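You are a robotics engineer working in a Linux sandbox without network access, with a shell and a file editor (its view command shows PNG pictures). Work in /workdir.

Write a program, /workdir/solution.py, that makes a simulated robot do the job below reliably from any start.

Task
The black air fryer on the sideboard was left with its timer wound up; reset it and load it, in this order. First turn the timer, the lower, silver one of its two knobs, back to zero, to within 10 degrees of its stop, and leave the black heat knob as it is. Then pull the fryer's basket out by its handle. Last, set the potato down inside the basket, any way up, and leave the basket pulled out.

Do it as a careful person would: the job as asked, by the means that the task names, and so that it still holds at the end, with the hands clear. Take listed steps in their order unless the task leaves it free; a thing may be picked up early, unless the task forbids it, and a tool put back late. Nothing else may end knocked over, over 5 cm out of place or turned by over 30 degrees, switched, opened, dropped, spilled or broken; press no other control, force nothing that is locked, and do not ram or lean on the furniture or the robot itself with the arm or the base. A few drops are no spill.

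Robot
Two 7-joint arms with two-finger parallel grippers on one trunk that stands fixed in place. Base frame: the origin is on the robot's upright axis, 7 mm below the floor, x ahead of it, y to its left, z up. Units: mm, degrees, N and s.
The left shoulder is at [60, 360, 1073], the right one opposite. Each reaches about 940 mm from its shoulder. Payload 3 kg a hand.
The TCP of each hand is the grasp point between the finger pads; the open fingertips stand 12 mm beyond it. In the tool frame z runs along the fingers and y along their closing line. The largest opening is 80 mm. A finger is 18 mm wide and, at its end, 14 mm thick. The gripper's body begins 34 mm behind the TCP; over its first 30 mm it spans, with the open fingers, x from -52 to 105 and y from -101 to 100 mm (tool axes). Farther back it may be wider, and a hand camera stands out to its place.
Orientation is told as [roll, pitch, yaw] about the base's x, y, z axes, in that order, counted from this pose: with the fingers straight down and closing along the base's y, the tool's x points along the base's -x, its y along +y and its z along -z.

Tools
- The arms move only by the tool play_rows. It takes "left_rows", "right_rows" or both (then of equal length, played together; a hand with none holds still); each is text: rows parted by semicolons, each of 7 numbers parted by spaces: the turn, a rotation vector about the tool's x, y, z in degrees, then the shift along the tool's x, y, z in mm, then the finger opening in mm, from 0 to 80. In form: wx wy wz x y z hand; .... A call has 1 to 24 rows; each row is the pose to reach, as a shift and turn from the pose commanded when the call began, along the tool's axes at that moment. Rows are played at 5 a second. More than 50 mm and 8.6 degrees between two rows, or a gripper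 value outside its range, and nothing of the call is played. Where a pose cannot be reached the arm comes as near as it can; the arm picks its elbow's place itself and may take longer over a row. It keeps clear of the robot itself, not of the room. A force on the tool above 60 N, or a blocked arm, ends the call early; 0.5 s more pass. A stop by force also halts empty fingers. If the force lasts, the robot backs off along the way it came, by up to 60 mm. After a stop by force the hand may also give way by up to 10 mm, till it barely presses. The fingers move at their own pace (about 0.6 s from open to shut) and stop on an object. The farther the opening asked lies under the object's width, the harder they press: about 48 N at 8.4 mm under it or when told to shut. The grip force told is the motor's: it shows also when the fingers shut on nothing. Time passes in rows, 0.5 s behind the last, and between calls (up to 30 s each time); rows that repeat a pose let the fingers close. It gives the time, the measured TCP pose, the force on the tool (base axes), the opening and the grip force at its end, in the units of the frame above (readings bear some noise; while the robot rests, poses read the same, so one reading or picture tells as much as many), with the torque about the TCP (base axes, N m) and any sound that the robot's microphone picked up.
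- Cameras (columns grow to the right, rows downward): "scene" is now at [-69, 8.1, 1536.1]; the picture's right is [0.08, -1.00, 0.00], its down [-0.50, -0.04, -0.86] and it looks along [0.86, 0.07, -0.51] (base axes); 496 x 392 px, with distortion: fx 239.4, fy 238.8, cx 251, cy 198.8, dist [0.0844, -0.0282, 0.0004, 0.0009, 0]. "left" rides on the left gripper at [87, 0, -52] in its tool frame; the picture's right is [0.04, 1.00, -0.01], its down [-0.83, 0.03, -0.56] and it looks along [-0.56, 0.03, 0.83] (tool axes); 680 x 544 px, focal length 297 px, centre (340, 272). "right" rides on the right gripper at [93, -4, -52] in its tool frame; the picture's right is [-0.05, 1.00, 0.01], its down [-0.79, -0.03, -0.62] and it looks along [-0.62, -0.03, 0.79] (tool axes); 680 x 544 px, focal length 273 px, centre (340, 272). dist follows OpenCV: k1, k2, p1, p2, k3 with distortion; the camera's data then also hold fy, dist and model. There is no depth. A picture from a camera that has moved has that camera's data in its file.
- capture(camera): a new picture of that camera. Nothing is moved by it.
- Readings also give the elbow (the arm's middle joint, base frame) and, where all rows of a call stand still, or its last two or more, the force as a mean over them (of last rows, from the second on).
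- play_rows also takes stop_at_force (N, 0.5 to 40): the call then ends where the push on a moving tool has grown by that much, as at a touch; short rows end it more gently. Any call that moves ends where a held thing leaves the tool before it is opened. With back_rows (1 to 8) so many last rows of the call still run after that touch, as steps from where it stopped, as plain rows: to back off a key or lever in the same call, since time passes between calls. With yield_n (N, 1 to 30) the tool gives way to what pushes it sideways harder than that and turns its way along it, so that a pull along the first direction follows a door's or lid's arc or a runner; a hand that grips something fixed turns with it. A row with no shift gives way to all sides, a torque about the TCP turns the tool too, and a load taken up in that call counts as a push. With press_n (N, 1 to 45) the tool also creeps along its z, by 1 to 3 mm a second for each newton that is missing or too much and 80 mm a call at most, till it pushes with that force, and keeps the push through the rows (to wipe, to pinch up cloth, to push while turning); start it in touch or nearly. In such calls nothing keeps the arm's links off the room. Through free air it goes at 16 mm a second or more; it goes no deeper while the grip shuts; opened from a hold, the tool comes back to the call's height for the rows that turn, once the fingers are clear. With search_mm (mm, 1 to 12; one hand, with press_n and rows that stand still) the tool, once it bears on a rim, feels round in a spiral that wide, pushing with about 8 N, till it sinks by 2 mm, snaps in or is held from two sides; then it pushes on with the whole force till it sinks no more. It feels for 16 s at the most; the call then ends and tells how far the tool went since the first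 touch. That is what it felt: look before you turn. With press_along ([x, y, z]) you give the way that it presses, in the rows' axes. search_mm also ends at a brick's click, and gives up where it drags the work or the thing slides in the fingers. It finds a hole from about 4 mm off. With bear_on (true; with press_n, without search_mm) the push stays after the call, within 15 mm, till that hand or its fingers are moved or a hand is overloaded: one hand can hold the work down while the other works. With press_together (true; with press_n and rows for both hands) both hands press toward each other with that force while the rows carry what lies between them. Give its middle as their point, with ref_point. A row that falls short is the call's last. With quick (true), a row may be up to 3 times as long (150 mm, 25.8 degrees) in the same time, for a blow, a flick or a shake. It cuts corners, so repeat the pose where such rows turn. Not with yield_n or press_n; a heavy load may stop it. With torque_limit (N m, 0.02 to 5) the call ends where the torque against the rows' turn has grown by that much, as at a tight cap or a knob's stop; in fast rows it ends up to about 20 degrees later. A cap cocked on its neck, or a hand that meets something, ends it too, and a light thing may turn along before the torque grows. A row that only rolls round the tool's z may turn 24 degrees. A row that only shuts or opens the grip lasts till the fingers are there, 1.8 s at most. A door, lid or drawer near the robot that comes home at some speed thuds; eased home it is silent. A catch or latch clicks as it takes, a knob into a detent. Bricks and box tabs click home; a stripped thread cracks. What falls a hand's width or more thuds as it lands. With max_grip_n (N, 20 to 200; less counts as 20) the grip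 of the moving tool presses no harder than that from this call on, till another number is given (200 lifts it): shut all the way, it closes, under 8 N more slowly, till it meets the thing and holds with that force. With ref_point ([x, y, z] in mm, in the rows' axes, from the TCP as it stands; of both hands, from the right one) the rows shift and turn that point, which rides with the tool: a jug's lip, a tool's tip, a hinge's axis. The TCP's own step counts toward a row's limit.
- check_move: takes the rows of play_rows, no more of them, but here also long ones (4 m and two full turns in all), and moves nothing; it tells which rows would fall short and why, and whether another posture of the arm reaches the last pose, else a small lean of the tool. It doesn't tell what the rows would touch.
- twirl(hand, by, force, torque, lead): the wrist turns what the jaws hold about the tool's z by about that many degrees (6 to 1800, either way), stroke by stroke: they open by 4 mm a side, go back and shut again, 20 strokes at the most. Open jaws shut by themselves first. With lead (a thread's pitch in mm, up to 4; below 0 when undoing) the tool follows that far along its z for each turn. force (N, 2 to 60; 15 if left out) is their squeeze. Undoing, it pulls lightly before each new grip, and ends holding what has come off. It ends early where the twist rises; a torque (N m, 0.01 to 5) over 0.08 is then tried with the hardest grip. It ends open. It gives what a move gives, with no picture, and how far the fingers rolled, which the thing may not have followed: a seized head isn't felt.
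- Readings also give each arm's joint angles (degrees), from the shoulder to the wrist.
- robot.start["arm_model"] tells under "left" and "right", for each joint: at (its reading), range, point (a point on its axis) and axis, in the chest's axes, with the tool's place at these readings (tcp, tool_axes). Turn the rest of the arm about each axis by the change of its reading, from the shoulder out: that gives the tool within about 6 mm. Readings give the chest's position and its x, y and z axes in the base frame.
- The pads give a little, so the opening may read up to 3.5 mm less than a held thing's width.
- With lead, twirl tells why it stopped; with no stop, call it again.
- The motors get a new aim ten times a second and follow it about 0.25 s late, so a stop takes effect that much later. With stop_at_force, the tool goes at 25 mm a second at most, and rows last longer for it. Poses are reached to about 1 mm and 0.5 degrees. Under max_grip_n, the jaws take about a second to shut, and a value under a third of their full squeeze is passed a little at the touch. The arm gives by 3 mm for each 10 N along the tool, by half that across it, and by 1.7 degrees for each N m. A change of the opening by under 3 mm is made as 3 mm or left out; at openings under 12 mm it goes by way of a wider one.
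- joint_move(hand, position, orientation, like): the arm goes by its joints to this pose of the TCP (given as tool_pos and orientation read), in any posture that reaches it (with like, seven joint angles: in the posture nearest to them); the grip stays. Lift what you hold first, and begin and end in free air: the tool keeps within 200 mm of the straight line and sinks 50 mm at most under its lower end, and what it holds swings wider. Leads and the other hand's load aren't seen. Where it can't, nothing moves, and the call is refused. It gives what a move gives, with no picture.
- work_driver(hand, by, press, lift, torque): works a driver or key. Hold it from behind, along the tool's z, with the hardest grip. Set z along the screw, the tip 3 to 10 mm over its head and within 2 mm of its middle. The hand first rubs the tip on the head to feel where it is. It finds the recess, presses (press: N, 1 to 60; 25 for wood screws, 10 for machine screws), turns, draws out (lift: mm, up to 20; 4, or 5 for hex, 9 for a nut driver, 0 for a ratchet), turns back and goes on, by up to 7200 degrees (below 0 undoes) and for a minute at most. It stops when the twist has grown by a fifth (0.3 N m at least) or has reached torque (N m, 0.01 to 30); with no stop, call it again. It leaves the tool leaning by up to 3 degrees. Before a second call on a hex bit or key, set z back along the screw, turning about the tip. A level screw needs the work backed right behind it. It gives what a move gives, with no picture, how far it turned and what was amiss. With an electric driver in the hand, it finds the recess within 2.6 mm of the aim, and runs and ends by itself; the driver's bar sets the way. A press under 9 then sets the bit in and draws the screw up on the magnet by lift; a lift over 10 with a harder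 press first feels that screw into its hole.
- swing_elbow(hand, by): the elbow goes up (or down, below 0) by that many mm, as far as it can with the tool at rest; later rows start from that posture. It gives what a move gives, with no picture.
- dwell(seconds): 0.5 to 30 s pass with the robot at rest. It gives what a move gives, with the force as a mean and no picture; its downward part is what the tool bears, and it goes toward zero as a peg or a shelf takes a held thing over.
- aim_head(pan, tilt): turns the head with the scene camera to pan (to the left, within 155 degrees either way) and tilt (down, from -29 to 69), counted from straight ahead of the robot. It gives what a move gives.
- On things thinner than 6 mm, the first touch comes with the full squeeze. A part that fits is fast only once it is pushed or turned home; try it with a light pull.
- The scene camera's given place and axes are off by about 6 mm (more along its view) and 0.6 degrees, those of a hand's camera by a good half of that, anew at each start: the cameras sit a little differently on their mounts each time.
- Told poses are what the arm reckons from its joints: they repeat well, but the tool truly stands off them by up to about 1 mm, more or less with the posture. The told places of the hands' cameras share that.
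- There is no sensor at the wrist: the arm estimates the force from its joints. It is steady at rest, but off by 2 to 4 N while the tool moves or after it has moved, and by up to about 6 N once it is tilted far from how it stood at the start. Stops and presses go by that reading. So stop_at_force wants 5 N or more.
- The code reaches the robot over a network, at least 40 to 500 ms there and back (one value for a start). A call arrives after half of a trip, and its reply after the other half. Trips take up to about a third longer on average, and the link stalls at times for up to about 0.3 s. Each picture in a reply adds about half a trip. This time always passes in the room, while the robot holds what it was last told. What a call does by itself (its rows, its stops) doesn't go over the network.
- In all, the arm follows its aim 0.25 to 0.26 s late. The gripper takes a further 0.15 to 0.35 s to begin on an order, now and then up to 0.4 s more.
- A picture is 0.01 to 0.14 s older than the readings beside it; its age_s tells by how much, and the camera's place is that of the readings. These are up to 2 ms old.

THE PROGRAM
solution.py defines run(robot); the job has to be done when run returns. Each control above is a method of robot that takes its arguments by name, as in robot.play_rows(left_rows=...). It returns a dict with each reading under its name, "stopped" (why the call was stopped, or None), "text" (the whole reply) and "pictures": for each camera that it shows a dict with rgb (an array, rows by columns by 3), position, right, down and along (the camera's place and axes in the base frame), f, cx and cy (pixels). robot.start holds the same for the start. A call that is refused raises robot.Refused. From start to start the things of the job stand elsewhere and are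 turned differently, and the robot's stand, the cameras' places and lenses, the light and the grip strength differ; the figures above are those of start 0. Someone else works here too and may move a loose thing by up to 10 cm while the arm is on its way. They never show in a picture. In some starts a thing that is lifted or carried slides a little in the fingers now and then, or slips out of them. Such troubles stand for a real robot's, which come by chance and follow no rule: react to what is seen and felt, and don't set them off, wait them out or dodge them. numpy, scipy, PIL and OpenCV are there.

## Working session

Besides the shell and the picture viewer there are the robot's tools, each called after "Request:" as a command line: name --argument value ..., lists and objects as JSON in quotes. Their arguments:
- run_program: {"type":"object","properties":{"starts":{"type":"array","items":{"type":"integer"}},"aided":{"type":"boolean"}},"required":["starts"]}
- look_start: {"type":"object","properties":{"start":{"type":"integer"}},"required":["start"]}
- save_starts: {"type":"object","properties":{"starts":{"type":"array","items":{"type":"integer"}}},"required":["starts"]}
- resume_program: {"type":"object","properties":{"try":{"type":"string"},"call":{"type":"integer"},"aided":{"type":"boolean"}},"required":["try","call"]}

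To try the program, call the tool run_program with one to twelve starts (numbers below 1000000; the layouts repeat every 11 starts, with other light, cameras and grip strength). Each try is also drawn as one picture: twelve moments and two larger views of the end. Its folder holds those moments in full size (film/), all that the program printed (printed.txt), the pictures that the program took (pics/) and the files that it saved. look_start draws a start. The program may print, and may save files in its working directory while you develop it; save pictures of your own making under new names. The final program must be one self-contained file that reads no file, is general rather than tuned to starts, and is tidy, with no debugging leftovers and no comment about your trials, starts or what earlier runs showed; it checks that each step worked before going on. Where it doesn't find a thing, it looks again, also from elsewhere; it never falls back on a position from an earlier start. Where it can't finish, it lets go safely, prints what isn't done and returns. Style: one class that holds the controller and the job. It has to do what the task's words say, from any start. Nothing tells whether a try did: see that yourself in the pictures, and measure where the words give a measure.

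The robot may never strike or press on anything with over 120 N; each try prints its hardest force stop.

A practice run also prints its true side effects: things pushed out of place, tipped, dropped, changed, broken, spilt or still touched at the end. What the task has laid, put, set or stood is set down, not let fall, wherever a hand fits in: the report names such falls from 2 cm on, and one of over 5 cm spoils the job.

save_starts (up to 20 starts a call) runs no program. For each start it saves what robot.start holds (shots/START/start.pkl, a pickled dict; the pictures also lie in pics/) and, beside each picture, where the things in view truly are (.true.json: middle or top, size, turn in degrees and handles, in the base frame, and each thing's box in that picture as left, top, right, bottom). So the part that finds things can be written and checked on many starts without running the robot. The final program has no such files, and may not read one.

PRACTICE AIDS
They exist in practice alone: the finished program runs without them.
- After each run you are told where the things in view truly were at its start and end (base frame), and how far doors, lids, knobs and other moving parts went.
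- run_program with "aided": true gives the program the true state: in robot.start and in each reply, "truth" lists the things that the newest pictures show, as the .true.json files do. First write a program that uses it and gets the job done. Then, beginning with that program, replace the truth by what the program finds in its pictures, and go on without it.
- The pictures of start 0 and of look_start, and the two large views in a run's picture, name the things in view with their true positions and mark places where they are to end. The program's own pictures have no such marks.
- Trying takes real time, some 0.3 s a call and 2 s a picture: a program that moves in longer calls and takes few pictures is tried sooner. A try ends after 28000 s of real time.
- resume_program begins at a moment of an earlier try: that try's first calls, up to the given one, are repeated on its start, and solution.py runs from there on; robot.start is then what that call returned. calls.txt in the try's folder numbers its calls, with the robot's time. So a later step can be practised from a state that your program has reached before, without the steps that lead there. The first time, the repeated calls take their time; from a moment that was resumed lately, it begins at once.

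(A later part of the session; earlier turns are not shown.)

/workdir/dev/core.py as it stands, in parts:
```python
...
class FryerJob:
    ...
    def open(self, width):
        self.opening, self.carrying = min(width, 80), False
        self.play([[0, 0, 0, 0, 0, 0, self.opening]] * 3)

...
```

```bash
cd /workdir && cat dev/sl.sh; dev/sl.sh 039_start61 | cut -c1-220 | head -120
```

```text
#!/bin/bash
sed -n '/<< feel_pull/,/<< slide_basket/p' /workdir/runs/$1/log.txt | grep -v "capture\|spot_\|plan_" | sed -E "s/ +/ /g; s/array//g; s/'stop_at_force'//; s/play_ //; s/: the force on.*//; s/'press_along.*True//" | cut -c1-${2:-190}
<< feel_pull 17.317257877176143 4.0s
 #46 t104 RIGHT [-440.8 -44.1 262.9 9.8 0.2 297.9] F [-0.4 1.2 -1.5] w 0.0 q [ 40 -27 0 107 -6 92 -80] 
 #47 t110 RIGHT [-57.7 -3.7 181.8 57.3 2.1 357.1] F [-0.5 1.8 -1.1] w 0.0 q [ 35 16 -15 91 -36 22 -128] 
 #48 t112 RIGHT [ 59.1 -8.5 155.7 59.8 4.6 359.9] F [-0.6 0.5 -0.8] w 0.0 q [ 23 40 -7 60 -23 23 -144] 
 #49 t115 RIGHT [ 59.2 -7.9 140.1 60. 5.2 360.1] F [-0.7 0.6 0.3] w 0.0 q [ 23 40 -7 62 -24 20 -142] {: 6} stopped in row 8 (right hand)
 #50 t117 RIGHT [ 57.5 -8.1 139.6 62.8 5.6 360.5] F [11.9 3. 38. ] w 0.0 q [ 24 40 -10 65 -26 16 -139] {'press_n': 38, } 
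 #51 t121 [ -61.3 5.8 -118. 90.4 -0.3 -0.3] F [27.9 -3.2 -1.5] w 30.0 q [ 38 47 -1 84 -131 53 -34] {: 40} 
 #52 t125 [ -57.7 5.5 -118.4 90.5 -0.5 -0.4] F [ 0.4 0.6 -1. ] w 60.1 q [ 37 48 -1 83 -131 53 -34] 
 #53 t127 RIGHT [ 61.8 -8.2 145.7 60. 5.2 360.1] F [-1.8 1.8 -2.1] w 0.0 q [ 22 41 -6 60 -24 22 -143] 
 #54 t133 RIGHT [-428.1 -27.9 261. 13.3 -0.4 333.4] F [-0.2 0.9 0. ] w 0.0 q [ 46 -25 -4 107 -11 88 -112] 
 #55 t139 RIGHT [-519.4 -174.8 267.8 0. 0. 185. ] F [0. 1. 0.1] w 0.0 q [ 15 -42 4 114 3 108 13] 
 #56 t141 RIGHT [-568.5 -282.2 267.2 0.1 -0.2 178.8] F [-0.7 1.1 -0.9] w 0.0 q [ 12 -53 -4 119 -4 113 8] 
 #57 t144 [-116.4 0.8 42.1 90.2 -0.2 -0.1] F [ 0.9 2.3 -1.2] w 79.9 q [ 40 26 -1 96 -122 50 -45] 
 #58 t146 [-130.1 -0.3 69. 65. 5.9 4.8] F [ 0.1 2.6 -1. ] w 79.9 q [ 35 22 5 92 -82 42 -81] 
<< fit_fryer True (([ 830.2, -66.6, 1082.8, 1.2]), ([-1.4, 2.9, -2.5, 0. , -0. , -0.2])) 0.5s
 #60 t151 [ -88.4 0.2 -117.4 90. 0.1 0.2] F [ 0.5 0.7 -1.5] w 60.1 q [ 41 43 -2 91 -129 56 -33] 
 #61 t153 [ -53.4 0. -117.8 90. -0.1 0.1] F [-0.4 2.5 -1. ] w 60.1 q [ 39 48 -2 82 -129 52 -35] {: 8} 
 #62 t155 [ -53.3 0.2 -117.7 90. -0.1 -0. ] F [-0.4 2.7 0.4] w 30.0 q [ 39 48 -2 82 -129 52 -35] {'max_grip_n': 80} 
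 #63 t161 RIGHT [-441.2 -44.2 263.9 9.8 0.4 297.8] F [-0.4 0.3 -1.2] w 0.0 q [ 39 -28 0 108 -6 92 -81] 
 #64 t167 RIGHT [-56.4 -2.3 181.8 57.2 2.6 357.1] F [-1.3 0.9 -1.4] w 0.0 q [ 33 16 -13 92 -36 22 -128] 
 #65 t169 RIGHT [ 59.5 -7.2 157. 60.1 5.4 360.1] F [-0.2 1.6 -1.3] w 0.0 q [ 24 39 -7 61 -22 22 -145] 
 #66 t172 RIGHT [ 59.2 -7.4 139.9 60.4 5.2 360. ] F [-1.5 1.8 -0.2] w 0.0 q [ 24 39 -8 64 -23 19 -143] {: 6} stopped in row 9 (right hand)
 #67 t174 RIGHT [ 57.8 -7.6 139.5 62.5 5.4 360.6] F [ 7.9 0.8 37.5] w 0.0 q [ 25 39 -10 66 -25 16 -140] {'press_n': 38, } 
 #68 t178 [ -88.5 5.1 -117.4 90.3 -0.4 -0.4] F [27.8 -2.5 -3.1] w 30.0 q [ 41 43 -3 91 -129 56 -32] {: 40} 
 #69 t184 [-158.8 5.5 -117.4 90.4 -0.1 -0.2] F [29.7 1.4 -4.9] w 30.0 q [ 45 35 -2 105 -128 63 -30] {: 8} 
 #70 t190 [-230.2 5.4 -117.4 90.4 0.1 -0.1] F [28.2 1.8 -3.9] w 30.0 q [ 49 29 0 116 -124 69 -28] {: 8} 
 #71 t192 [-246.8 5.3 -117.3 90.4 0.1 -0.1] F [ 7.9 -4.9 -0.6] w 30.0 q [ 50 28 1 119 -123 71 -28] {: 8} stopped in row 8 (left hand)
 #72 t196 [-245.6 5.8 -117.7 90.5 -0.1 -0.2] F [-0.7 0.8 -0.1] w 60.1 q [ 50 28 1 118 -123 71 -28] 
 #73 t198 RIGHT [ 61.2 -6.8 147.8 60. 4.9 359.8] F [-0.6 2.3 -1.1] w 0.0 q [ 24 40 -7 62 -23 21 -143] 
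 #74 t204 RIGHT [-427.8 -30.7 260.6 13. 0.1 333.3] F [ 0.1 0.3 -1. ] w 0.0 q [ 47 -26 -4 108 -11 88 -113] 
 #75 t210 RIGHT [-518. -176.1 268.2 0.1 0. 185.4] F [-0.5 2.5 -0.8] w 0.0 q [ 15 -42 4 115 3 108 12] 
 #76 t212 RIGHT [-566.8 -282.2 266.4 0.1 -0.3 178.7] F [-1.2 1.7 -1.2] w 0.0 q [ 12 -53 -4 120 -4 113 7] 
 #77 t215 [-293.6 5.8 40.8 90.4 -0.1 -0.2] F [ 0.2 1.5 -1.8] w 79.9 q [ 51 6 3 125 -115 65 -43] 
 #78 t217 [-129.5 0.4 70.5 64.8 5.9 5.1] F [1.8 1.6 1. ] w 79.9 q [ 38 22 1 92 -80 41 -81] 
<< fit_fryer True (([ 828.7, -65.4, 1082.9, 1.6]), ([-1.4, 2.9, -2.5, 0. , -0. , -0.2])) 0.5s
<< slide_basket None 200.0 246.1s
```

Request:
run_program --starts '[73,74,75,76,77,78]'

```text
start 73: the program ran to its end; ended at 197 s after 86 calls; force stops 0; side effects: none; picture: runs/040_start73/film.png
truly, at the start (base frame, mm): air fryer timer middle [823.0, -35.0, 1080.0], turned to 119.0 degrees (shut 0.0, open 270.0); air fryer basket middle [894.0, -33.0, 955.0], slid to 0.0 (shut 0.0, open 200.0); potato middle [703.0, 135.0, 885.0], turned -175.0 degrees; microwave power dial middle [663.0, 512.0, 1123.0], turned to 180.0 degrees (shut 0.0, open 180.0); air fryer heat dial middle [826.0, -35.0, 1140.0], turned to 150.0 degrees (shut 0.0, open 180.0); freezer door middle [596.0, -616.0, 1425.0], turned to 0.0 degrees (shut 0.0, open 100.0)
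truly, at the end (base frame, mm): air fryer timer middle [822.0, -35.0, 1080.0], turned to 0.0 degrees (shut 0.0, open 270.0); air fryer basket middle [694.0, -40.0, 955.0], slid to 200.0 (shut 0.0, open 200.0); potato middle [790.0, -30.0, 918.0], turned -129.0 degrees; air fryer top [774.0, -37.0, 899.0], turned -88.0 degrees; air fryer heat dial middle [826.0, -35.0, 1140.0], turned to 150.0 degrees (shut 0.0, open 180.0); filter basket middle [911.0, 182.0, 1080.0], turned -84.0 degrees; microwave power dial middle [663.0, 512.0, 1123.0], turned to 180.0 degrees (shut 0.0, open 180.0); freezer door middle [596.0, -616.0, 1425.0], turned to 0.0 degrees (shut 0.0, open 100.0); microwave timer middle [663.0, 512.0, 1015.0], turned to 0.0 degrees (shut 0.0, open 240.0); coffee carafe middle [903.0, 181.0, 958.0], turned -84.0 degrees; lace runner middle [703.0, 326.0, 844.0], its own corners [[565.0, 1024.0, 866.0], [691.0, -187.0, 622.0], [821.0, -174.0, 622.0], [694.0, 1037.0, 866.0]], 92% lying open; coffee maker switch middle [856.0, 126.0, 879.0], slid to -0.0 (shut 0.0, open 4.0)
truly, parts that move: air fryer timer turns from 0 (shut) to 270 (open) degrees: 119 at the start, -0 to 119 on the way, 0 at the end; air fryer basket slides from 0 (shut) to 200 (open) mm: 0 at the start, 0 to 200 on the way, 200 at the end; microwave power dial turns from 0 (shut) to 180 (open) degrees: 180 at the start, 180 to 180 on the way, 180 at the end; air fryer heat dial turns from 0 (shut) to 180 (open) degrees: 150 at the start, 150 to 150 on the way, 150 at the end; freezer door turns from 0 (shut) to 100 (open) degrees: 0 at the start, 0 to 0 on the way, 0 at the end; coffee maker switch slides from 0 (shut) to 4 (open) mm: -0 at the start, -0 to -0 on the way, -0 at the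 end; cutlery drawer slides from 0 (shut) to 340 (open) mm: 0 at the start, 0 to 0 on the way, 0 at the end; microwave timer turns from 0 (shut) to 240 (open) degrees: 0 at the start, 0 to 0 on the way, 0 at the end
Done: turning the timer to zero, pulling the basket out, setting the potato in the basket

start 74: the program ran to its end; ended at 238 s after 100 calls; force stops 0; side effects: none; picture: runs/040_start74/film.png
truly, at the start (base frame, mm): air fryer timer middle [795.0, -83.0, 1079.0], turned to 119.0 degrees (shut 0.0, open 270.0); air fryer basket middle [866.0, -87.0, 954.0], slid to 0.0 (shut 0.0, open 200.0); potato middle [696.0, 79.0, 883.0], turned 82.0 degrees; toucan magnet middle [476.0, -466.0, 1510.0], turned -90.0 degrees; microwave power dial middle [690.0, 478.0, 1122.0], turned to 180.0 degrees (shut 0.0, open 180.0); air fryer heat dial middle [799.0, -83.0, 1139.0], turned to 150.0 degrees (shut 0.0, open 180.0); filter basket middle [905.0, 125.0, 1079.0], turned -90.0 degrees; blue plate magnet middle [476.0, -542.0, 1523.0], turned -90.0 degrees; microwave timer middle [690.0, 478.0, 1014.0], turned to 0.0 degrees (shut 0.0, open 240.0); freezer door middle [512.0, -638.0, 1425.0], turned to 0.0 degrees (shut 0.0, open 100.0); lace runner middle [712.0, 289.0, 843.0], its own corners [[644.0, 996.0, 865.0], [649.0, -221.0, 621.0], [779.0, -220.0, 621.0], [774.0, 997.0, 865.0]], 92% lying open
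truly, at the end (base frame, mm): air fryer timer middle [795.0, -83.0, 1079.0], turned to 0.0 degrees (shut 0.0, open 270.0); air fryer basket middle [667.0, -75.0, 954.0], slid to 200.0 (shut 0.0, open 200.0); potato middle [762.0, -81.0, 917.0], turned 16.0 degrees; air fryer top [746.0, -80.0, 898.0], turned -94.0 degrees; toucan magnet middle [476.0, -466.0, 1510.0], turned -90.0 degrees; air fryer heat dial middle [799.0, -83.0, 1139.0], turned to 150.0 degrees (shut 0.0, open 180.0); memo magnet middle [479.0, -636.0, 1370.0], turned -90.0 degrees; filter basket middle [905.0, 125.0, 1079.0], turned -90.0 degrees; freezer door middle [512.0, -638.0, 1425.0], turned to 0.0 degrees (shut 0.0, open 100.0); microwave power dial middle [690.0, 478.0, 1122.0], turned to 180.0 degrees (shut 0.0, open 180.0); sea view magnet middle [480.0, -706.0, 1463.0], turned -90.0 degrees; microwave timer middle [690.0, 478.0, 1014.0], turned to 0.0 degrees (shut 0.0, open 240.0); coffee carafe middle [897.0, 125.0, 952.0], turned -90.0 degrees; lace runner middle [712.0, 289.0, 843.0], its own corners [[644.0, 996.0, 865.0], [649.0, -221.0, 621.0], [779.0, -220.0, 621.0], [774.0, 997.0, 865.0]], 92% lying open; coffee maker switch middle [844.0, 74.0, 878.0], slid to -0.0 (shut 0.0, open 4.0)
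truly, parts that move: air fryer timer turns from 0 (shut) to 270 (open) degrees: 119 at the start, 0 to 119 on the way, 0 at the end; air fryer basket slides from 0 (shut) to 200 (open) mm: 0 at the start, 0 to 200 on the way, 200 at the end; microwave power dial turns from 0 (shut) to 180 (open) degrees: 180 at the start, 180 to 180 on the way, 180 at the end; air fryer heat dial turns from 0 (shut) to 180 (open) degrees: 150 at the start, 150 to 150 on the way, 150 at the end; microwave timer turns from 0 (shut) to 240 (open) degrees: 0 at the start, 0 to 0 on the way, 0 at the end; freezer door turns from 0 (shut) to 100 (open) degrees: 0 at the start, 0 to 0 on the way, 0 at the end; coffee maker switch slides from 0 (shut) to 4 (open) mm: -0 at the start, -0 to -0 on the way, -0 at the end; cutlery drawer slides from 0 (shut) to 340 (open) mm: 0 at the start, 0 to 0 on the way, 0 at the end
Done: turning the timer to zero, pulling the basket out, setting the potato in the basket

start 75: the program ran to its end; ended at 183 s after 84 calls; force stops 0; side effects: none; picture: runs/040_start75/film.png
truly, at the start (base frame, mm): air fryer timer middle [785.0, -126.0, 1076.0], turned to 119.0 degrees (shut 0.0, open 270.0); air fryer basket middle [856.0, -130.0, 950.0], slid to 0.0 (shut 0.0, open 200.0); potato middle [692.0, 185.0, 881.0], turned 55.0 degrees; air fryer heat dial middle [788.0, -127.0, 1136.0], turned to 150.0 degrees (shut 0.0, open 180.0); microwave power dial middle [672.0, 432.0, 1119.0], turned to 180.0 degrees (shut 0.0, open 180.0); microwave timer middle [672.0, 432.0, 1011.0], turned to 0.0 degrees (shut 0.0, open 240.0)
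truly, at the end (base frame, mm): air fryer timer middle [785.0, -126.0, 1076.0], turned to 0.0 degrees (shut 0.0, open 270.0); air fryer basket middle [656.0, -120.0, 950.0], slid to 200.0 (shut 0.0, open 200.0); potato middle [755.0, -111.0, 915.0], turned 16.0 degrees; air fryer top [736.0, -124.0, 895.0], turned -93.0 degrees; air fryer heat dial middle [788.0, -126.0, 1136.0], turned to 150.0 degrees (shut 0.0, open 180.0); filter basket middle [891.0, 83.0, 1076.0], turned -89.0 degrees; microwave power dial middle [672.0, 432.0, 1119.0], turned to 180.0 degrees (shut 0.0, open 180.0); soda bottle cap middle [923.0, 275.0, 1169.0], turned -43.0 degrees; freezer door middle [510.0, -686.0, 1421.0], turned to 0.0 degrees (shut 0.0, open 100.0); microwave timer middle [672.0, 432.0, 1011.0], turned to 0.0 degrees (shut 0.0, open 240.0); coffee carafe middle [883.0, 82.0, 954.0], turned -89.0 degrees; lace runner middle [696.0, 243.0, 839.0], its own corners [[617.0, 950.0, 861.0], [641.0, -267.0, 618.0], [771.0, -264.0, 618.0], [747.0, 952.0, 861.0]], 92% lying open; coffee maker switch middle [832.0, 31.0, 875.0], slid to -0.0 (shut 0.0, open 4.0)
truly, parts that move: air fryer timer turns from 0 (shut) to 270 (open) degrees: 119 at the start, 0 to 119 on the way, 0 at the end; air fryer basket slides from 0 (shut) to 200 (open) mm: 0 at the start, 0 to 200 on the way, 200 at the end; air fryer heat dial turns from 0 (shut) to 180 (open) degrees: 150 at the start, 150 to 150 on the way, 150 at the end; microwave power dial turns from 0 (shut) to 180 (open) degrees: 180 at the start, 180 to 180 on the way, 180 at the end; microwave timer turns from 0 (shut) to 240 (open) degrees: 0 at the start, 0 to 0 on the way, 0 at the end; freezer door turns from 0 (shut) to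 100 (open) degrees: 0 at the start, 0 to 0 on the way, 0 at the end; coffee maker switch slides from 0 (shut) to 4 (open) mm: -0 at the start, -0 to -0 on the way, -0 at the end; cutlery drawer slides from 0 (shut) to 340 (open) mm: 0 at the start, 0 to 0 on the way, 0 at the end
Done: turning the timer to zero, pulling the basket out, setting the potato in the basket

start 76: the program ran to its end; ended at 209 s after 85 calls; force stops 0; side effects: none; picture: runs/040_start76/film.png
truly, at the start (base frame, mm): air fryer timer middle [758.0, -167.0, 1069.0], turned to 118.9 degrees (shut 0.0, open 270.0); air fryer basket middle [829.0, -174.0, 944.0], slid to 0.0 (shut 0.0, open 200.0); potato middle [716.0, 180.0, 873.0], turned 137.0 degrees; air fryer heat dial middle [761.0, -167.0, 1129.0], turned to 150.0 degrees (shut 0.0, open 180.0); microwave power dial middle [674.0, 397.0, 1112.0], turned to 180.0 degrees (shut 0.0, open 180.0); flower magnet middle [426.0, -533.0, 1576.0], turned -92.0 degrees; soda bottle cap middle [908.0, 218.0, 1181.0], turned -118.0 degrees; filter basket middle [875.0, 36.0, 1070.0], turned -92.0 degrees; microwave timer middle [674.0, 397.0, 1004.0], turned to 0.0 degrees (shut 0.0, open 240.0)
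truly, at the end (base frame, mm): air fryer timer middle [757.0, -167.0, 1069.0], turned to 0.0 degrees (shut 0.0, open 270.0); air fryer basket middle [630.0, -154.0, 944.0], slid to 200.0 (shut 0.0, open 200.0); potato middle [731.0, -163.0, 906.0], turned -134.0 degrees; air fryer top [709.0, -162.0, 888.0], turned -96.0 degrees; air fryer heat dial middle [761.0, -167.0, 1129.0], turned to 150.0 degrees (shut 0.0, open 180.0); filter basket middle [875.0, 36.0, 1070.0], turned -92.0 degrees; microwave power dial middle [674.0, 397.0, 1112.0], turned to 180.0 degrees (shut 0.0, open 180.0); soda bottle cap middle [908.0, 218.0, 1181.0], turned -118.0 degrees; freezer door middle [454.0, -711.0, 1415.0], turned to 0.0 degrees (shut 0.0, open 100.0); microwave timer middle [674.0, 397.0, 1004.0], turned to 0.0 degrees (shut 0.0, open 240.0); coffee carafe middle [867.0, 37.0, 945.0], turned -92.0 degrees; lace runner middle [688.0, 207.0, 833.0], its own corners [[646.0, 917.0, 855.0], [607.0, -300.0, 612.0], [737.0, -304.0, 612.0], [776.0, 913.0, 855.0]], 92% lying open; coffee maker switch middle [813.0, -12.0, 868.0], slid to -0.0 (shut 0.0, open 4.0)
truly, parts that move: air fryer timer turns from 0 (shut) to 270 (open) degrees: 118.9 at the start, -0 to 118.9 on the way, 0 at the end; air fryer basket slides from 0 (shut) to 200 (open) mm: 0 at the start, 0 to 200 on the way, 200 at the end; air fryer heat dial turns from 0 (shut) to 180 (open) degrees: 150 at the start, 150 to 150 on the way, 150 at the end; microwave power dial turns from 0 (shut) to 180 (open) degrees: 180 at the start, 180 to 180 on the way, 180 at the end; microwave timer turns from 0 (shut) to 240 (open) degrees: 0 at the start, 0 to 0 on the way, 0 at the end; freezer door turns from 0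 (shut) to 100 (open) degrees: 0 at the start, 0 to 0 on the way, 0 at the end; coffee maker switch slides from 0 (shut) to 4 (open) mm: -0 at the start, -0 to -0 on the way, -0 at the end; cutlery drawer slides from 0 (shut) to 340 (open) mm: 0 at the start, 0 to 0 on the way, 0 at the end
Done: turning the timer to zero, pulling the basket out, setting the potato in the basket

start 77: the program ran to its end; ended at 202 s after 84 calls; force stops 0; side effects: none; picture: runs/040_start77/film.png
truly, at the start (base frame, mm): air fryer timer middle [866.0, -90.0, 1082.0], turned to 119.0 degrees (shut 0.0, open 270.0); air fryer basket middle [936.0, -101.0, 956.0], slid to 0.0 (shut 0.0, open 200.0); potato middle [821.0, 184.0, 885.0], turned -41.0 degrees; freezer door middle [529.0, -614.0, 1427.0], turned to 0.0 degrees (shut 0.0, open 100.0)
truly, at the end (base frame, mm): air fryer timer middle [866.0, -90.0, 1082.0], turned to 0.1 degrees (shut 0.0, open 270.0); air fryer basket middle [739.0, -69.0, 956.0], slid to 200.0 (shut 0.0, open 200.0); potato middle [855.0, -103.0, 918.0], turned 72.0 degrees; air fryer top [817.0, -82.0, 901.0], turned -99.0 degrees; air fryer heat dial middle [869.0, -90.0, 1142.0], turned to 150.0 degrees (shut 0.0, open 180.0); filter basket middle [995.0, 106.0, 1082.0], turned -95.0 degrees; freezer door middle [529.0, -614.0, 1427.0], turned to 0.0 degrees (shut 0.0, open 100.0); microwave power dial middle [817.0, 478.0, 1125.0], turned to 180.0 degrees (shut 0.0, open 180.0); microwave timer middle [817.0, 478.0, 1017.0], turned to 0.0 degrees (shut 0.0, open 240.0); coffee carafe middle [988.0, 107.0, 956.0], turned -95.0 degrees; soda bottle cap middle [1084.0, 258.0, 1160.0], turned -97.0 degrees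; lace runner middle [820.0, 288.0, 845.0], its own corners [[822.0, 999.0, 867.0], [707.0, -213.0, 624.0], [836.0, -225.0, 624.0], [952.0, 987.0, 867.0]], 92% lying open; coffee maker switch middle [930.0, 62.0, 881.0], slid to -0.0 (shut 0.0, open 4.0)
truly, parts that move: air fryer timer turns from 0 (shut) to 270 (open) degrees: 119 at the start, 0 to 119 on the way, 0.1 at the end; air fryer basket slides from 0 (shut) to 200 (open) mm: 0 at the start, 0 to 200 on the way, 200 at the end; freezer door turns from 0 (shut) to 100 (open) degrees: 0 at the start, 0 to 0 on the way, 0 at the end; microwave power dial turns from 0 (shut) to 180 (open) degrees: 180 at the start, 180 to 180 on the way, 180 at the end; air fryer heat dial turns from 0 (shut) to 180 (open) degrees: 150 at the start, 150 to 150 on the way, 150 at the end; coffee maker switch slides from 0 (shut) to 4 (open) mm: -0 at the start, -0 to -0 on the way, -0 at the end; cutlery drawer slides from 0 (shut) to 340 (open) mm: 0 at the start, 0 to 0 on the way, 0 at the end; microwave timer turns from 0 (shut) to 240 (open) degrees: 0 at the start, 0 to 0 on the way, 0 at the end
Done: turning the timer to zero, pulling the basket out, setting the potato in the basket

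start 78: the program ran to its end; ended at 338 s after 172 calls; force stops 0; side effects: none; picture: runs/040_start78/film.png
truly, at the start (base frame, mm): air fryer timer middle [627.0, 427.0, 1068.0], turned to 119.0 degrees (shut 0.0, open 270.0); air fryer basket middle [685.0, 470.0, 942.0], slid to 0.0 (shut 0.0, open 200.0); potato middle [297.0, 676.0, 871.0], turned 128.0 degrees; air fryer heat dial middle [630.0, 429.0, 1128.0], turned to 150.0 degrees (shut 0.0, open 180.0); filter basket middle [575.0, 656.0, 1068.0], turned -49.0 degrees; freezer door middle [775.0, -178.0, 1413.0], turned to 0.0 degrees (shut 0.0, open 100.0); soda bottle cap middle [496.0, 781.0, 1160.0], turned -92.0 degrees; air fryer middle [752.0, 521.0, 1025.0], turned -53.0 degrees; coffee carafe middle [569.0, 651.0, 945.0], turned -49.0 degrees; microwave power dial middle [182.0, 784.0, 1111.0], turned to 180.0 degrees (shut 0.0, open 180.0)
truly, at the end (base frame, mm): air fryer timer middle [627.0, 427.0, 1068.0], turned to 0.0 degrees (shut 0.0, open 270.0); air fryer basket middle [525.0, 349.0, 942.0], slid to 200.0 (shut 0.0, open 200.0); potato middle [605.0, 406.0, 904.0], turned 89.0 degrees; air fryer top [588.0, 397.0, 887.0], turned -53.0 degrees; air fryer heat dial middle [630.0, 429.0, 1128.0], turned to 150.0 degrees (shut 0.0, open 180.0); filter basket middle [575.0, 656.0, 1068.0], turned -49.0 degrees; microwave power dial middle [182.0, 784.0, 1111.0], turned to 180.0 degrees (shut 0.0, open 180.0); microwave timer middle [182.0, 784.0, 1003.0], turned to 0.0 degrees (shut 0.0, open 240.0); coffee carafe middle [569.0, 651.0, 945.0], turned -49.0 degrees; lace runner middle [322.0, 654.0, 831.0], its own corners [[-192.0, 1146.0,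 853.0], [607.0, 227.0, 610.0], [705.0, 313.0, 610.0], [-93.0, 1231.0, 853.0]], 92% lying open; coffee maker switch middle [562.0, 578.0, 867.0], slid to -0.0 (shut 0.0, open 4.0); soda bottle middle [496.0, 781.0, 1009.0], turned -92.0 degrees
truly, parts that move: air fryer timer turns from 0 (shut) to 270 (open) degrees: 119 at the start, -0 to 119 on the way, 0 at the end; air fryer basket slides from 0 (shut) to 200 (open) mm: 0 at the start, 0 to 200 on the way, 200 at the end; air fryer heat dial turns from 0 (shut) to 180 (open) degrees: 150 at the start, 150 to 150 on the way, 150 at the end; freezer door turns from 0 (shut) to 100 (open) degrees: 0 at the start, 0 to 0 on the way, 0 at the end; microwave power dial turns from 0 (shut) to 180 (open) degrees: 180 at the start, 180 to 180 on the way, 180 at the end; coffee maker switch slides from 0 (shut) to 4 (open) mm: -0 at the start, -0 to -0 on the way, -0 at the end; cutlery drawer slides from 0 (shut) to 340 (open) mm: 0 at the start, 0 to 0 on the way, 0 at the end; microwave timer turns from 0 (shut) to 240 (open) degrees: 0 at the start, 0 to 0 on the way, 0 at the end
Done: turning the timer to zero, pulling the basket out, setting the potato in the basket
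```

Request:
run_program --starts '[79,80,81,82,83,84]'

```text
start 79: the program ran to its end; ended at 209 s after 99 calls; force stops 0; side effects: none; picture: runs/041_start79/film.png
truly, at the start (base frame, mm): air fryer timer middle [789.0, -129.0, 1068.0], turned to 118.9 degrees (shut 0.0, open 270.0); air fryer basket middle [860.0, -139.0, 943.0], slid to 0.0 (shut 0.0, open 200.0); potato middle [724.0, -29.0, 872.0], turned -174.0 degrees; toucan magnet middle [443.0, -488.0, 1499.0], turned -94.0 degrees; sunflower magnet middle [438.0, -564.0, 1447.0], turned -94.0 degrees; microwave power dial middle [726.0, 438.0, 1111.0], turned to 180.0 degrees (shut 0.0, open 180.0); flower magnet middle [444.0, -482.0, 1575.0], turned -94.0 degrees; blue plate magnet middle [438.0, -564.0, 1512.0], turned -94.0 degrees; air fryer heat dial middle [793.0, -129.0, 1128.0], turned to 150.0 degrees (shut 0.0, open 180.0); leaf magnet middle [439.0, -551.0, 1574.0], turned -94.0 degrees; freezer door middle [466.0, -662.0, 1413.0], turned to 0.0 degrees (shut 0.0, open 100.0)
truly, at the end (base frame, mm): air fryer timer middle [789.0, -129.0, 1068.0], turned to 0.0 degrees (shut 0.0, open 270.0); air fryer basket middle [662.0, -112.0, 943.0], slid to 200.0 (shut 0.0, open 200.0); potato middle [758.0, -121.0, 905.0], turned -137.0 degrees; air fryer top [741.0, -122.0, 887.0], turned -98.0 degrees; flower magnet middle [444.0, -482.0, 1575.0], turned -94.0 degrees; air fryer heat dial middle [793.0, -130.0, 1128.0], turned to 150.0 degrees (shut 0.0, open 180.0); freezer door middle [466.0, -662.0, 1413.0], turned to 0.0 degrees (shut 0.0, open 100.0); filter basket middle [914.0, 70.0, 1068.0], turned -94.0 degrees; microwave power dial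 middle [726.0, 438.0, 1111.0], turned to 180.0 degrees (shut 0.0, open 180.0); microwave timer middle [726.0, 438.0, 1003.0], turned to 0.0 degrees (shut 0.0, open 240.0); coffee carafe middle [906.0, 70.0, 939.0], turned -94.0 degrees; lace runner middle [734.0, 247.0, 832.0], its own corners [[718.0, 958.0, 854.0], [634.0, -256.0, 610.0], [763.0, -265.0, 610.0], [848.0, 949.0, 854.0]], 92% lying open; coffee maker switch middle [850.0, 24.0, 867.0], slid to -0.0 (shut 0.0, open 4.0)
truly, parts that move: air fryer timer turns from 0 (shut) to 270 (open) degrees: 118.9 at the start, -0 to 118.9 on the way, 0 at the end; air fryer basket slides from 0 (shut) to 200 (open) mm: 0 at the start, 0 to 200 on the way, 200 at the end; microwave power dial turns from 0 (shut) to 180 (open) degrees: 180 at the start, 180 to 180 on the way, 180 at the end; air fryer heat dial turns from 0 (shut) to 180 (open) degrees: 150 at the start, 150 to 150 on the way, 150 at the end; freezer door turns from 0 (shut) to 100 (open) degrees: 0 at the start, 0 to 0 on the way, 0 at the end; coffee maker switch slides from 0 (shut) to 4 (open) mm: -0 at the start, -0 to -0 on the way, -0 at the end; cutlery drawer slides from 0 (shut) to 340 (open) mm: 0 at the start, 0 to 0 on the way, 0 at the end; microwave timer turns from 0 (shut) to 240 (open) degrees: 0 at the start, 0 to 0 on the way, 0 at the end
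Done: turning the timer to zero, pulling the basket out, setting the potato in the basket

start 80: the program ran to its end; ended at 233 s after 101 calls; force stops 0; side effects: none; picture: runs/041_start80/film.png
truly, at the start (base frame, mm): air fryer timer middle [795.0, -127.0, 1079.0], turned to 118.9 degrees (shut 0.0, open 270.0); air fryer basket middle [866.0, -137.0, 953.0], slid to 0.0 (shut 0.0, open 200.0); potato middle [722.0, -84.0, 882.0], turned -141.0 degrees; flower magnet middle [453.0, -484.0, 1585.0], turned -93.0 degrees; microwave power dial middle [727.0, 439.0, 1122.0], turned to 180.0 degrees (shut 0.0, open 180.0); leaf magnet middle [449.0, -553.0, 1585.0], turned -93.0 degrees; memo magnet middle [445.0, -660.0, 1369.0], turned -93.0 degrees; air fryer heat dial middle [799.0, -128.0, 1139.0], turned to 150.0 degrees (shut 0.0, open 180.0); freezer door middle [477.0, -663.0, 1424.0], turned to 0.0 degrees (shut 0.0, open 100.0); microwave timer middle [727.0, 439.0, 1014.0], turned to 0.0 degrees (shut 0.0, open 240.0); parrot magnet middle [445.0, -613.0, 1598.0], turned -93.0 degrees
truly, at the end (base frame, mm): air fryer timer middle [795.0, -127.0, 1079.0], turned to 0.0 degrees (shut 0.0, open 270.0); air fryer basket middle [668.0, -111.0, 953.0], slid to 200.0 (shut 0.0, open 200.0); potato middle [767.0, -118.0, 916.0], turned -140.0 degrees; air fryer top [747.0, -121.0, 898.0], turned -97.0 degrees; air fryer heat dial middle [799.0, -128.0, 1139.0], turned to 150.0 degrees (shut 0.0, open 180.0); filter basket middle [918.0, 73.0, 1079.0], turned -93.0 degrees; freezer door middle [477.0, -663.0, 1424.0], turned to 0.0 degrees (shut 0.0, open 100.0); microwave power dial middle [727.0, 439.0, 1122.0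], turned to 180.0 degrees (shut 0.0, open 180.0); microwave timer middle [727.0, 439.0, 1014.0], turned to 0.0 degrees (shut 0.0, open 240.0); coffee carafe middle [910.0, 73.0, 957.0], turned -93.0 degrees; lace runner middle [736.0, 249.0, 842.0], its own corners [[713.0, 959.0, 864.0], [641.0, -256.0, 621.0], [771.0, -263.0, 621.0], [843.0, 952.0, 864.0]], 92% lying open; coffee maker switch middle [855.0, 26.0, 878.0], slid to -0.0 (shut 0.0, open 4.0)
truly, parts that move: air fryer timer turns from 0 (shut) to 270 (open) degrees: 118.9 at the start, -0 to 118.9 on the way, 0 at the end; air fryer basket slides from 0 (shut) to 200 (open) mm: 0 at the start, 0 to 200 on the way, 200 at the end; microwave power dial turns from 0 (shut) to 180 (open) degrees: 180 at the start, 180 to 180 on the way, 180 at the end; air fryer heat dial turns from 0 (shut) to 180 (open) degrees: 150 at the start, 150 to 150 on the way, 150 at the end; freezer door turns from 0 (shut) to 100 (open) degrees: 0 at the start, 0 to 0 on the way, 0 at the end; microwave timer turns from 0 (shut) to 240 (open) degrees: 0 at the start, 0 to 0 on the way, 0 at the end; coffee maker switch slides from 0 (shut) to 4 (open) mm: -0 at the start, -0 to -0 on the way, -0 at the end; cutlery drawer slides from 0 (shut) to 340 (open) mm: 0 at the start, 0 to 0 on the way, 0 at the end
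Done: turning the timer to zero, pulling the basket out, setting the potato in the basket

start 81: the program ran to its end; ended at 191 s after 86 calls; force stops 0; side effects: none; picture: runs/041_start81/film.png
truly, at the start (base frame, mm): air fryer timer middle [810.0, -124.0, 1072.0], turned to 118.9 degrees (shut 0.0, open 270.0); air fryer basket middle [882.0, -127.0, 947.0], slid to 0.0 (shut 0.0, open 200.0); potato middle [706.0, 71.0, 877.0], turned -170.0 degrees; flower magnet middle [522.0, -505.0, 1579.0], turned -86.0 degrees; air fryer heat dial middle [814.0, -124.0, 1132.0], turned to 150.0 degrees (shut 0.0, open 180.0); microwave power dial middle [681.0, 444.0, 1115.0], turned to 180.0 degrees (shut 0.0, open 180.0); leaf magnet middle [526.0, -574.0, 1578.0], turned -86.0 degrees
truly, at the end (base frame, mm): air fryer timer middle [810.0, -124.0, 1072.0], turned to 0.0 degrees (shut 0.0, open 270.0); air fryer basket middle [682.0, -120.0, 947.0], slid to 200.0 (shut 0.0, open 200.0); potato middle [780.0, -118.0, 911.0], turned -130.0 degrees; air fryer top [761.0, -123.0, 891.0], turned -92.0 degrees; strawberry magnet middle [522.0, -524.0, 1434.0], turned -86.0 degrees; air fryer heat dial middle [814.0, -124.0, 1132.0], turned to 150.0 degrees (shut 0.0, open 180.0); toucan magnet middle [521.0, -510.0, 1503.0], turned -86.0 degrees; flower magnet middle [522.0, -505.0, 1579.0], turned -86.0 degrees; filter basket middle [915.0, 104.0, 1073.0], turned -86.0 degrees; microwave power dial middle [681.0, 444.0, 1115.0], turned to 180.0 degrees (shut 0.0, open 180.0); memo magnet middle [535.0, -680.0, 1363.0], turned -86.0 degrees; soda bottle cap middle [959.0, 287.0, 1185.0], turned -127.0 degrees; microwave timer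 middle [681.0, 444.0, 1007.0], turned to 0.0 degrees (shut 0.0, open 240.0); coffee carafe middle [907.0, 104.0, 951.0], turned -86.0 degrees; lace runner middle [713.0, 257.0, 836.0], its own corners [[604.0, 959.0, 858.0], [680.0, -256.0, 615.0], [810.0, -248.0, 615.0], [734.0, 968.0, 858.0]], 92% lying open; freezer door middle [567.0, -680.0, 1418.0], turned to 0.0 degrees (shut 0.0, open 100.0)
truly, parts that move: air fryer timer turns from 0 (shut) to 270 (open) degrees: 118.9 at the start, -0 to 118.9 on the way, 0 at the end; air fryer basket slides from 0 (shut) to 200 (open) mm: 0 at the start, 0 to 200 on the way, 200 at the end; air fryer heat dial turns from 0 (shut) to 180 (open) degrees: 150 at the start, 150 to 150 on the way, 150 at the end; microwave power dial turns from 0 (shut) to 180 (open) degrees: 180 at the start, 180 to 180 on the way, 180 at the end; freezer door turns from 0 (shut) to 100 (open) degrees: 0 at the start, 0 to 0 on the way, 0 at the end; coffee maker switch slides from 0 (shut) to 4 (open) mm: -0 at the start, -0 to -0 on the way, -0 at the end; cutlery drawer slides from 0 (shut) to 340 (open) mm: 0 at the start, 0 to 0 on the way, 0 at the end; microwave timer turns from 0 (shut) to 240 (open) degrees: 0 at the start, 0 to 0 on the way, 0 at the end
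Done: turning the timer to zero, pulling the basket out, setting the potato in the basket

start 82: the program ran to its end; ended at 217 s after 100 calls; force stops 0; side effects: none; picture: runs/041_start82/film.png
truly, at the start (base frame, mm): air fryer timer middle [814.0, -2.0, 1072.0], turned to 118.9 degrees (shut 0.0, open 270.0); air fryer basket middle [885.0, 2.0, 946.0], slid to 0.0 (shut 0.0, open 200.0); potato middle [725.0, 131.0, 877.0], turned 108.0 degrees; flower magnet middle [540.0, -413.0, 1579.0], turned -83.0 degrees; microwave power dial middle [647.0, 543.0, 1115.0], turned to 180.0 degrees (shut 0.0, open 180.0); leaf magnet middle [548.0, -482.0, 1578.0], turned -83.0 degrees; air fryer heat dial middle [817.0, -1.0, 1132.0], turned to 150.0 degrees (shut 0.0, open 180.0); memo magnet middle [563.0, -587.0, 1362.0], turned -83.0 degrees
truly, at the end (base frame, mm): air fryer timer middle [813.0, -2.0, 1072.0], turned to 0.0 degrees (shut 0.0, open 270.0); air fryer basket middle [685.0, -8.0, 946.0], slid to 200.0 (shut 0.0, open 200.0); potato middle [785.0, 12.0, 911.0], turned 24.0 degrees; air fryer top [765.0, -4.0, 891.0], turned -87.0 degrees; strawberry magnet middle [541.0, -432.0, 1433.0], turned -83.0 degrees; toucan magnet middle [540.0, -418.0, 1502.0], turned -83.0 degrees; air fryer heat dial middle [817.0, -2.0, 1132.0], turned to 150.0 degrees (shut 0.0, open 180.0); sunflower magnet middle [549.0, -494.0, 1450.0], turned -83.0 degrees; blue plate magnet middle [549.0, -494.0, 1515.0], turned -83.0 degrees; flower magnet middle [540.0, -413.0, 1579.0], turned -83.0 degrees; filter basket middle [899.0, 217.0, 1072.0], turned -83.0 degrees; memo magnet middle [563.0, -587.0, 1362.0], turned -83.0 degrees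; microwave power dial middle [647.0, 543.0, 1115.0], turned to 180.0 degrees (shut 0.0, open 180.0); leaf magnet middle [548.0, -482.0, 1578.0], turned -83.0 degrees; freezer door middle [595.0, -585.0, 1417.0], turned to 0.0 degrees (shut 0.0, open 100.0); parrot magnet middle [555.0, -541.0, 1591.0], turned -83.0 degrees
truly, parts that move: air fryer timer turns from 0 (shut) to 270 (open) degrees: 118.9 at the start, -0 to 118.9 on the way, 0 at the end; air fryer basket slides from 0 (shut) to 200 (open) mm: 0 at the start, 0 to 200 on the way, 200 at the end; microwave power dial turns from 0 (shut) to 180 (open) degrees: 180 at the start, 180 to 180 on the way, 180 at the end; air fryer heat dial turns from 0 (shut) to 180 (open) degrees: 150 at the start, 150 to 150 on the way, 150 at the end; freezer door turns from 0 (shut) to 100 (open) degrees: 0 at the start, 0 to 0 on the way, 0 at the end; coffee maker switch slides from 0 (shut) to 4 (open) mm: -0 at the start, -0 to -0 on the way, -0 at the end; microwave timer turns from 0 (shut) to 240 (open) degrees: 0 at the start, 0 to 0 on the way, 0 at the end; cutlery drawer slides from 0 (shut) to 340 (open) mm: 0 at the start, 0 to 0 on the way, 0 at the end
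Done: turning the timer to zero, pulling the basket out, setting the potato in the basket

start 83: the program ran to its end; ended at 193 s after 86 calls; force stops 0; side effects: none; picture: runs/041_start83/film.png
truly, at the start (base frame, mm): air fryer timer middle [833.0, -68.0, 1083.0], turned to 118.9 degrees (shut 0.0, open 270.0); air fryer basket middle [905.0, -67.0, 958.0], slid to 0.0 (shut 0.0, open 200.0); potato middle [736.0, 98.0, 889.0], turned 34.0 degrees; microwave power dial middle [686.0, 483.0, 1126.0], turned to 180.0 degrees (shut 0.0, open 180.0); air fryer heat dial middle [837.0, -68.0, 1143.0], turned to 150.0 degrees (shut 0.0, open 180.0); microwave timer middle [686.0, 483.0, 1018.0], turned to 0.0 degrees (shut 0.0, open 240.0); soda bottle cap middle [935.0, 314.0, 1154.0], turned -80.0 degrees
truly, at the end (base frame, mm): air fryer timer middle [833.0, -68.0, 1083.0], turned to 0.0 degrees (shut 0.0, open 270.0); air fryer basket middle [705.0, -70.0, 958.0], slid to 199.9 (shut 0.0, open 200.0); potato middle [803.0, -61.0, 922.0], turned 58.0 degrees; air fryer top [784.0, -69.0, 902.0], turned -89.0 degrees; air fryer heat dial middle [837.0, -68.0, 1143.0], turned to 150.0 degrees (shut 0.0, open 180.0); filter basket middle [927.0, 147.0, 1083.0], turned -85.0 degrees; microwave power dial middle [686.0, 483.0, 1126.0], turned to 180.0 degrees (shut 0.0, open 180.0); soda bottle cap middle [935.0, 314.0, 1154.0], turned -80.0 degrees; microwave timer middle [686.0, 483.0, 1018.0], turned to 0.0 degrees (shut 0.0, open 240.0); coffee carafe middle [919.0, 147.0, 954.0], turned -85.0 degrees; lace runner middle [722.0, 296.0, 847.0], its own corners [[599.0, 996.0, 869.0], [699.0, -217.0, 625.0], [828.0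, -206.0, 625.0], [729.0, 1007.0, 869.0]], 92% lying open; freezer door middle [594.0, -643.0, 1429.0], turned to 0.0 degrees (shut 0.0, open 100.0); coffee maker switch middle [871.0, 92.0, 882.0], slid to -0.0 (shut 0.0, open 4.0)
truly, parts that move: air fryer timer turns from 0 (shut) to 270 (open) degrees: 118.9 at the start, 0 to 118.9 on the way, 0 at the end; air fryer basket slides from 0 (shut) to 200 (open) mm: 0 at the start, 0 to 200 on the way, 199.9 at the end; microwave power dial turns from 0 (shut) to 180 (open) degrees: 180 at the start, 180 to 180 on the way, 180 at the end; air fryer heat dial turns from 0 (shut) to 180 (open) degrees: 150 at the start, 150 to 150 on the way, 150 at the end; microwave timer turns from 0 (shut) to 240 (open) degrees: 0 at the start, 0 to 0 on the way, 0 at the end; freezer door turns from 0 (shut) to 100 (open) degrees: 0 at the start, 0 to 0 on the way, 0 at the end; coffee maker switch slides from 0 (shut) to 4 (open) mm: -0 at the start, -0 to -0 on the way, -0 at the end; cutlery drawer slides from 0 (shut) to 340 (open) mm: 0 at the start, 0 to 0 on the way, 0 at the end
Done: turning the timer to zero, pulling the basket out, setting the potato in the basket

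start 84: the program ran to its end; ended at 246 s after 102 calls; force stops 0; side effects: none; picture: runs/041_start84/film.png
truly, at the start (base frame, mm): air fryer timer middle [823.0, -35.0, 1080.0], turned to 118.9 degrees (shut 0.0, open 270.0); air fryer basket middle [894.0, -33.0, 955.0], slid to 0.0 (shut 0.0, open 200.0); potato middle [702.0, 135.0, 885.0], turned -175.0 degrees; strawberry magnet middle [544.0, -461.0, 1441.0], turned -84.0 degrees; flower magnet middle [543.0, -442.0, 1587.0], turned -84.0 degrees; microwave power dial middle [663.0, 512.0, 1123.0], turned to 180.0 degrees (shut 0.0, open 180.0); leaf magnet middle [550.0, -511.0, 1586.0], turned -84.0 degrees; memo magnet middle [563.0, -617.0, 1370.0], turned -84.0 degrees; freezer door middle [596.0, -616.0, 1425.0], turned to 0.0 degrees (shut 0.0, open 100.0)
truly, at the end (base frame, mm): air fryer timer middle [818.0, -32.0, 1080.0], turned to 0.0 degrees (shut 0.0, open 270.0); air fryer basket middle [689.0, -37.0, 955.0], slid to 200.0 (shut 0.0, open 200.0); potato middle [789.0, -28.0, 918.0], turned -133.0 degrees; air fryer top [769.0, -34.0, 899.0], turned -88.0 degrees; strawberry magnet middle [544.0, -461.0, 1441.0], turned -84.0 degrees; air fryer heat dial middle [821.0, -32.0, 1140.0], turned to 150.0 degrees (shut 0.0, open 180.0); toucan magnet middle [543.0, -448.0, 1511.0], turned -84.0 degrees; sunflower magnet middle [552.0, -524.0, 1459.0], turned -84.0 degrees; blue plate magnet middle [551.0, -524.0, 1524.0], turned -84.0 degrees; flower magnet middle [543.0, -442.0, 1587.0], turned -84.0 degrees; filter basket middle [911.0, 182.0, 1080.0], turned -84.0 degrees; microwave power dial middle [663.0, 512.0, 1123.0], turned to 180.0 degrees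 (shut 0.0, open 180.0); leaf magnet middle [550.0, -511.0, 1586.0], turned -84.0 degrees; freezer door middle [596.0, -616.0, 1425.0], turned to 0.0 degrees (shut 0.0, open 100.0); microwave timer middle [663.0, 512.0, 1015.0], turned to 0.0 degrees (shut 0.0, open 240.0); coffee carafe middle [903.0, 181.0, 958.0], turned -84.0 degrees
truly, parts that move: air fryer timer turns from 0 (shut) to 270 (open) degrees: 118.9 at the start, 0 to 118.9 on the way, 0 at the end; air fryer basket slides from 0 (shut) to 200 (open) mm: 0 at the start, 0 to 200 on the way, 200 at the end; microwave power dial turns from 0 (shut) to 180 (open) degrees: 180 at the start, 180 to 180 on the way, 180 at the end; freezer door turns from 0 (shut) to 100 (open) degrees: 0 at the start, 0 to 0 on the way, 0 at the end; air fryer heat dial turns from 0 (shut) to 180 (open) degrees: 150 at the start, 150 to 150 on the way, 150 at the end; coffee maker switch slides from 0 (shut) to 4 (open) mm: -0 at the start, -0 to -0 on the way, -0 at the end; microwave timer turns from 0 (shut) to 240 (open) degrees: 0 at the start, 0 to 0 on the way, 0 at the end; cutlery drawer slides from 0 (shut) to 340 (open) mm: 0 at the start, 0 to 0 on the way, 0 at the end
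Done: turning the timer to zero, pulling the basket out, setting the potato in the basket
```

View /workdir/runs/040_start78/film.png

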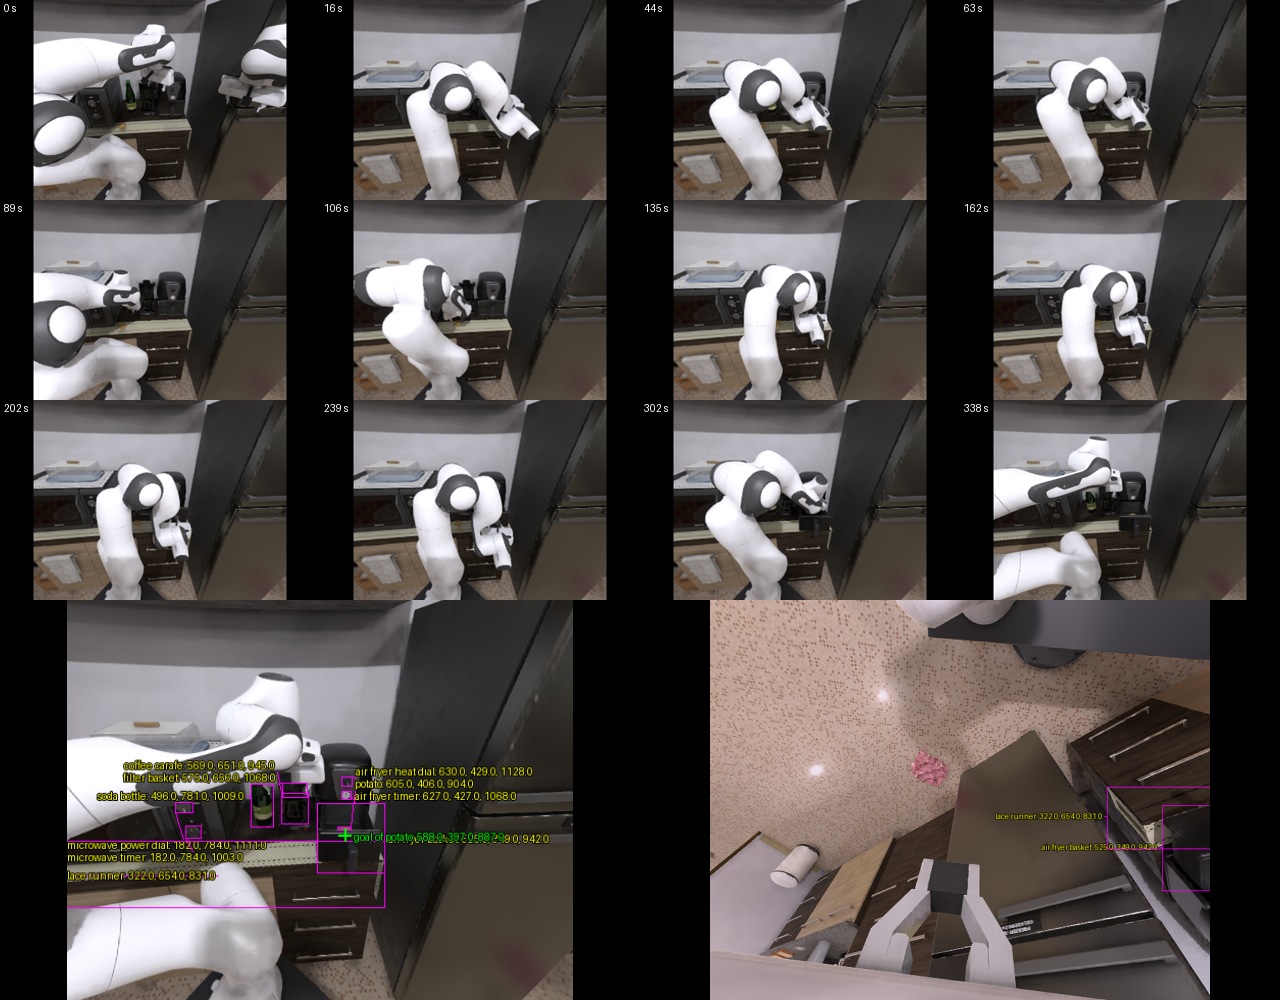

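```bash
cd /workdir && files=""; for d in runs/040_start7* runs/041_start*; do f=$(ls $d/pics/*left*.png | tail -1); files="$files $f"; done; echo $files; python3 - $files <<'E'
import sys
from PIL import Image, ImageDraw
import numpy as np
fs=sys.argv[1:]
W,H=400,320
m=Image.new('RGB',(4*W,3*H))
for i,f in enumerate(fs):
    a=np.asarray(Image.open(f).convert('RGB')).astype(float)/255
    im=Image.fromarray((a**0.7*255).astype('uint8')).resize((W,H))
    ImageDraw.Draw(im).text((4,4),f.split('/')[1]+' '+f.split('/')[-1],fill=(255,255,0))
    m.paste(im,((i%4)*W,(i//4)*H))
m.save('final_check.png')
E
cmp solution.py dev/core.py && echo same; grep -n "open(\|imwrite\|\.save\|truth\|pickle" solution.py; ls runs/041_start84/pics | tail; tail -5 runs/041_start84/calls.txt | cut -c1-200
```

```text
runs/040_start73/pics/109_left.png runs/040_start74/pics/128_left.png runs/040_start75/pics/105_left.png runs/040_start76/pics/110_left.png runs/040_start77/pics/109_left.png runs/040_start78/pics/206_left.png runs/041_start79/pics/125_left.png runs/041_start80/pics/127_left.png runs/041_start81/pics/110_left.png runs/041_start82/pics/126_left.png runs/041_start83/pics/109_left.png runs/041_start84/pics/130_left.png
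same
275:        self.open(50)
376:        self.open(60)
406:        self.open(80)
562:    def open(self, width):
567:        self.open(self.state["left_gripper_width"] + 18)
981:            self.open(80)
104_left.json
104_left.png
106_left.json
106_left.png
108_left.json
108_left.png
111_left.json
111_left.png
130_left.json
130_left.png
98 238.1 s play_rows
99 241.1 s play_rows
100 242.1 s play_rows
101 242.1 s capture
102 245.5 s play_rows
```

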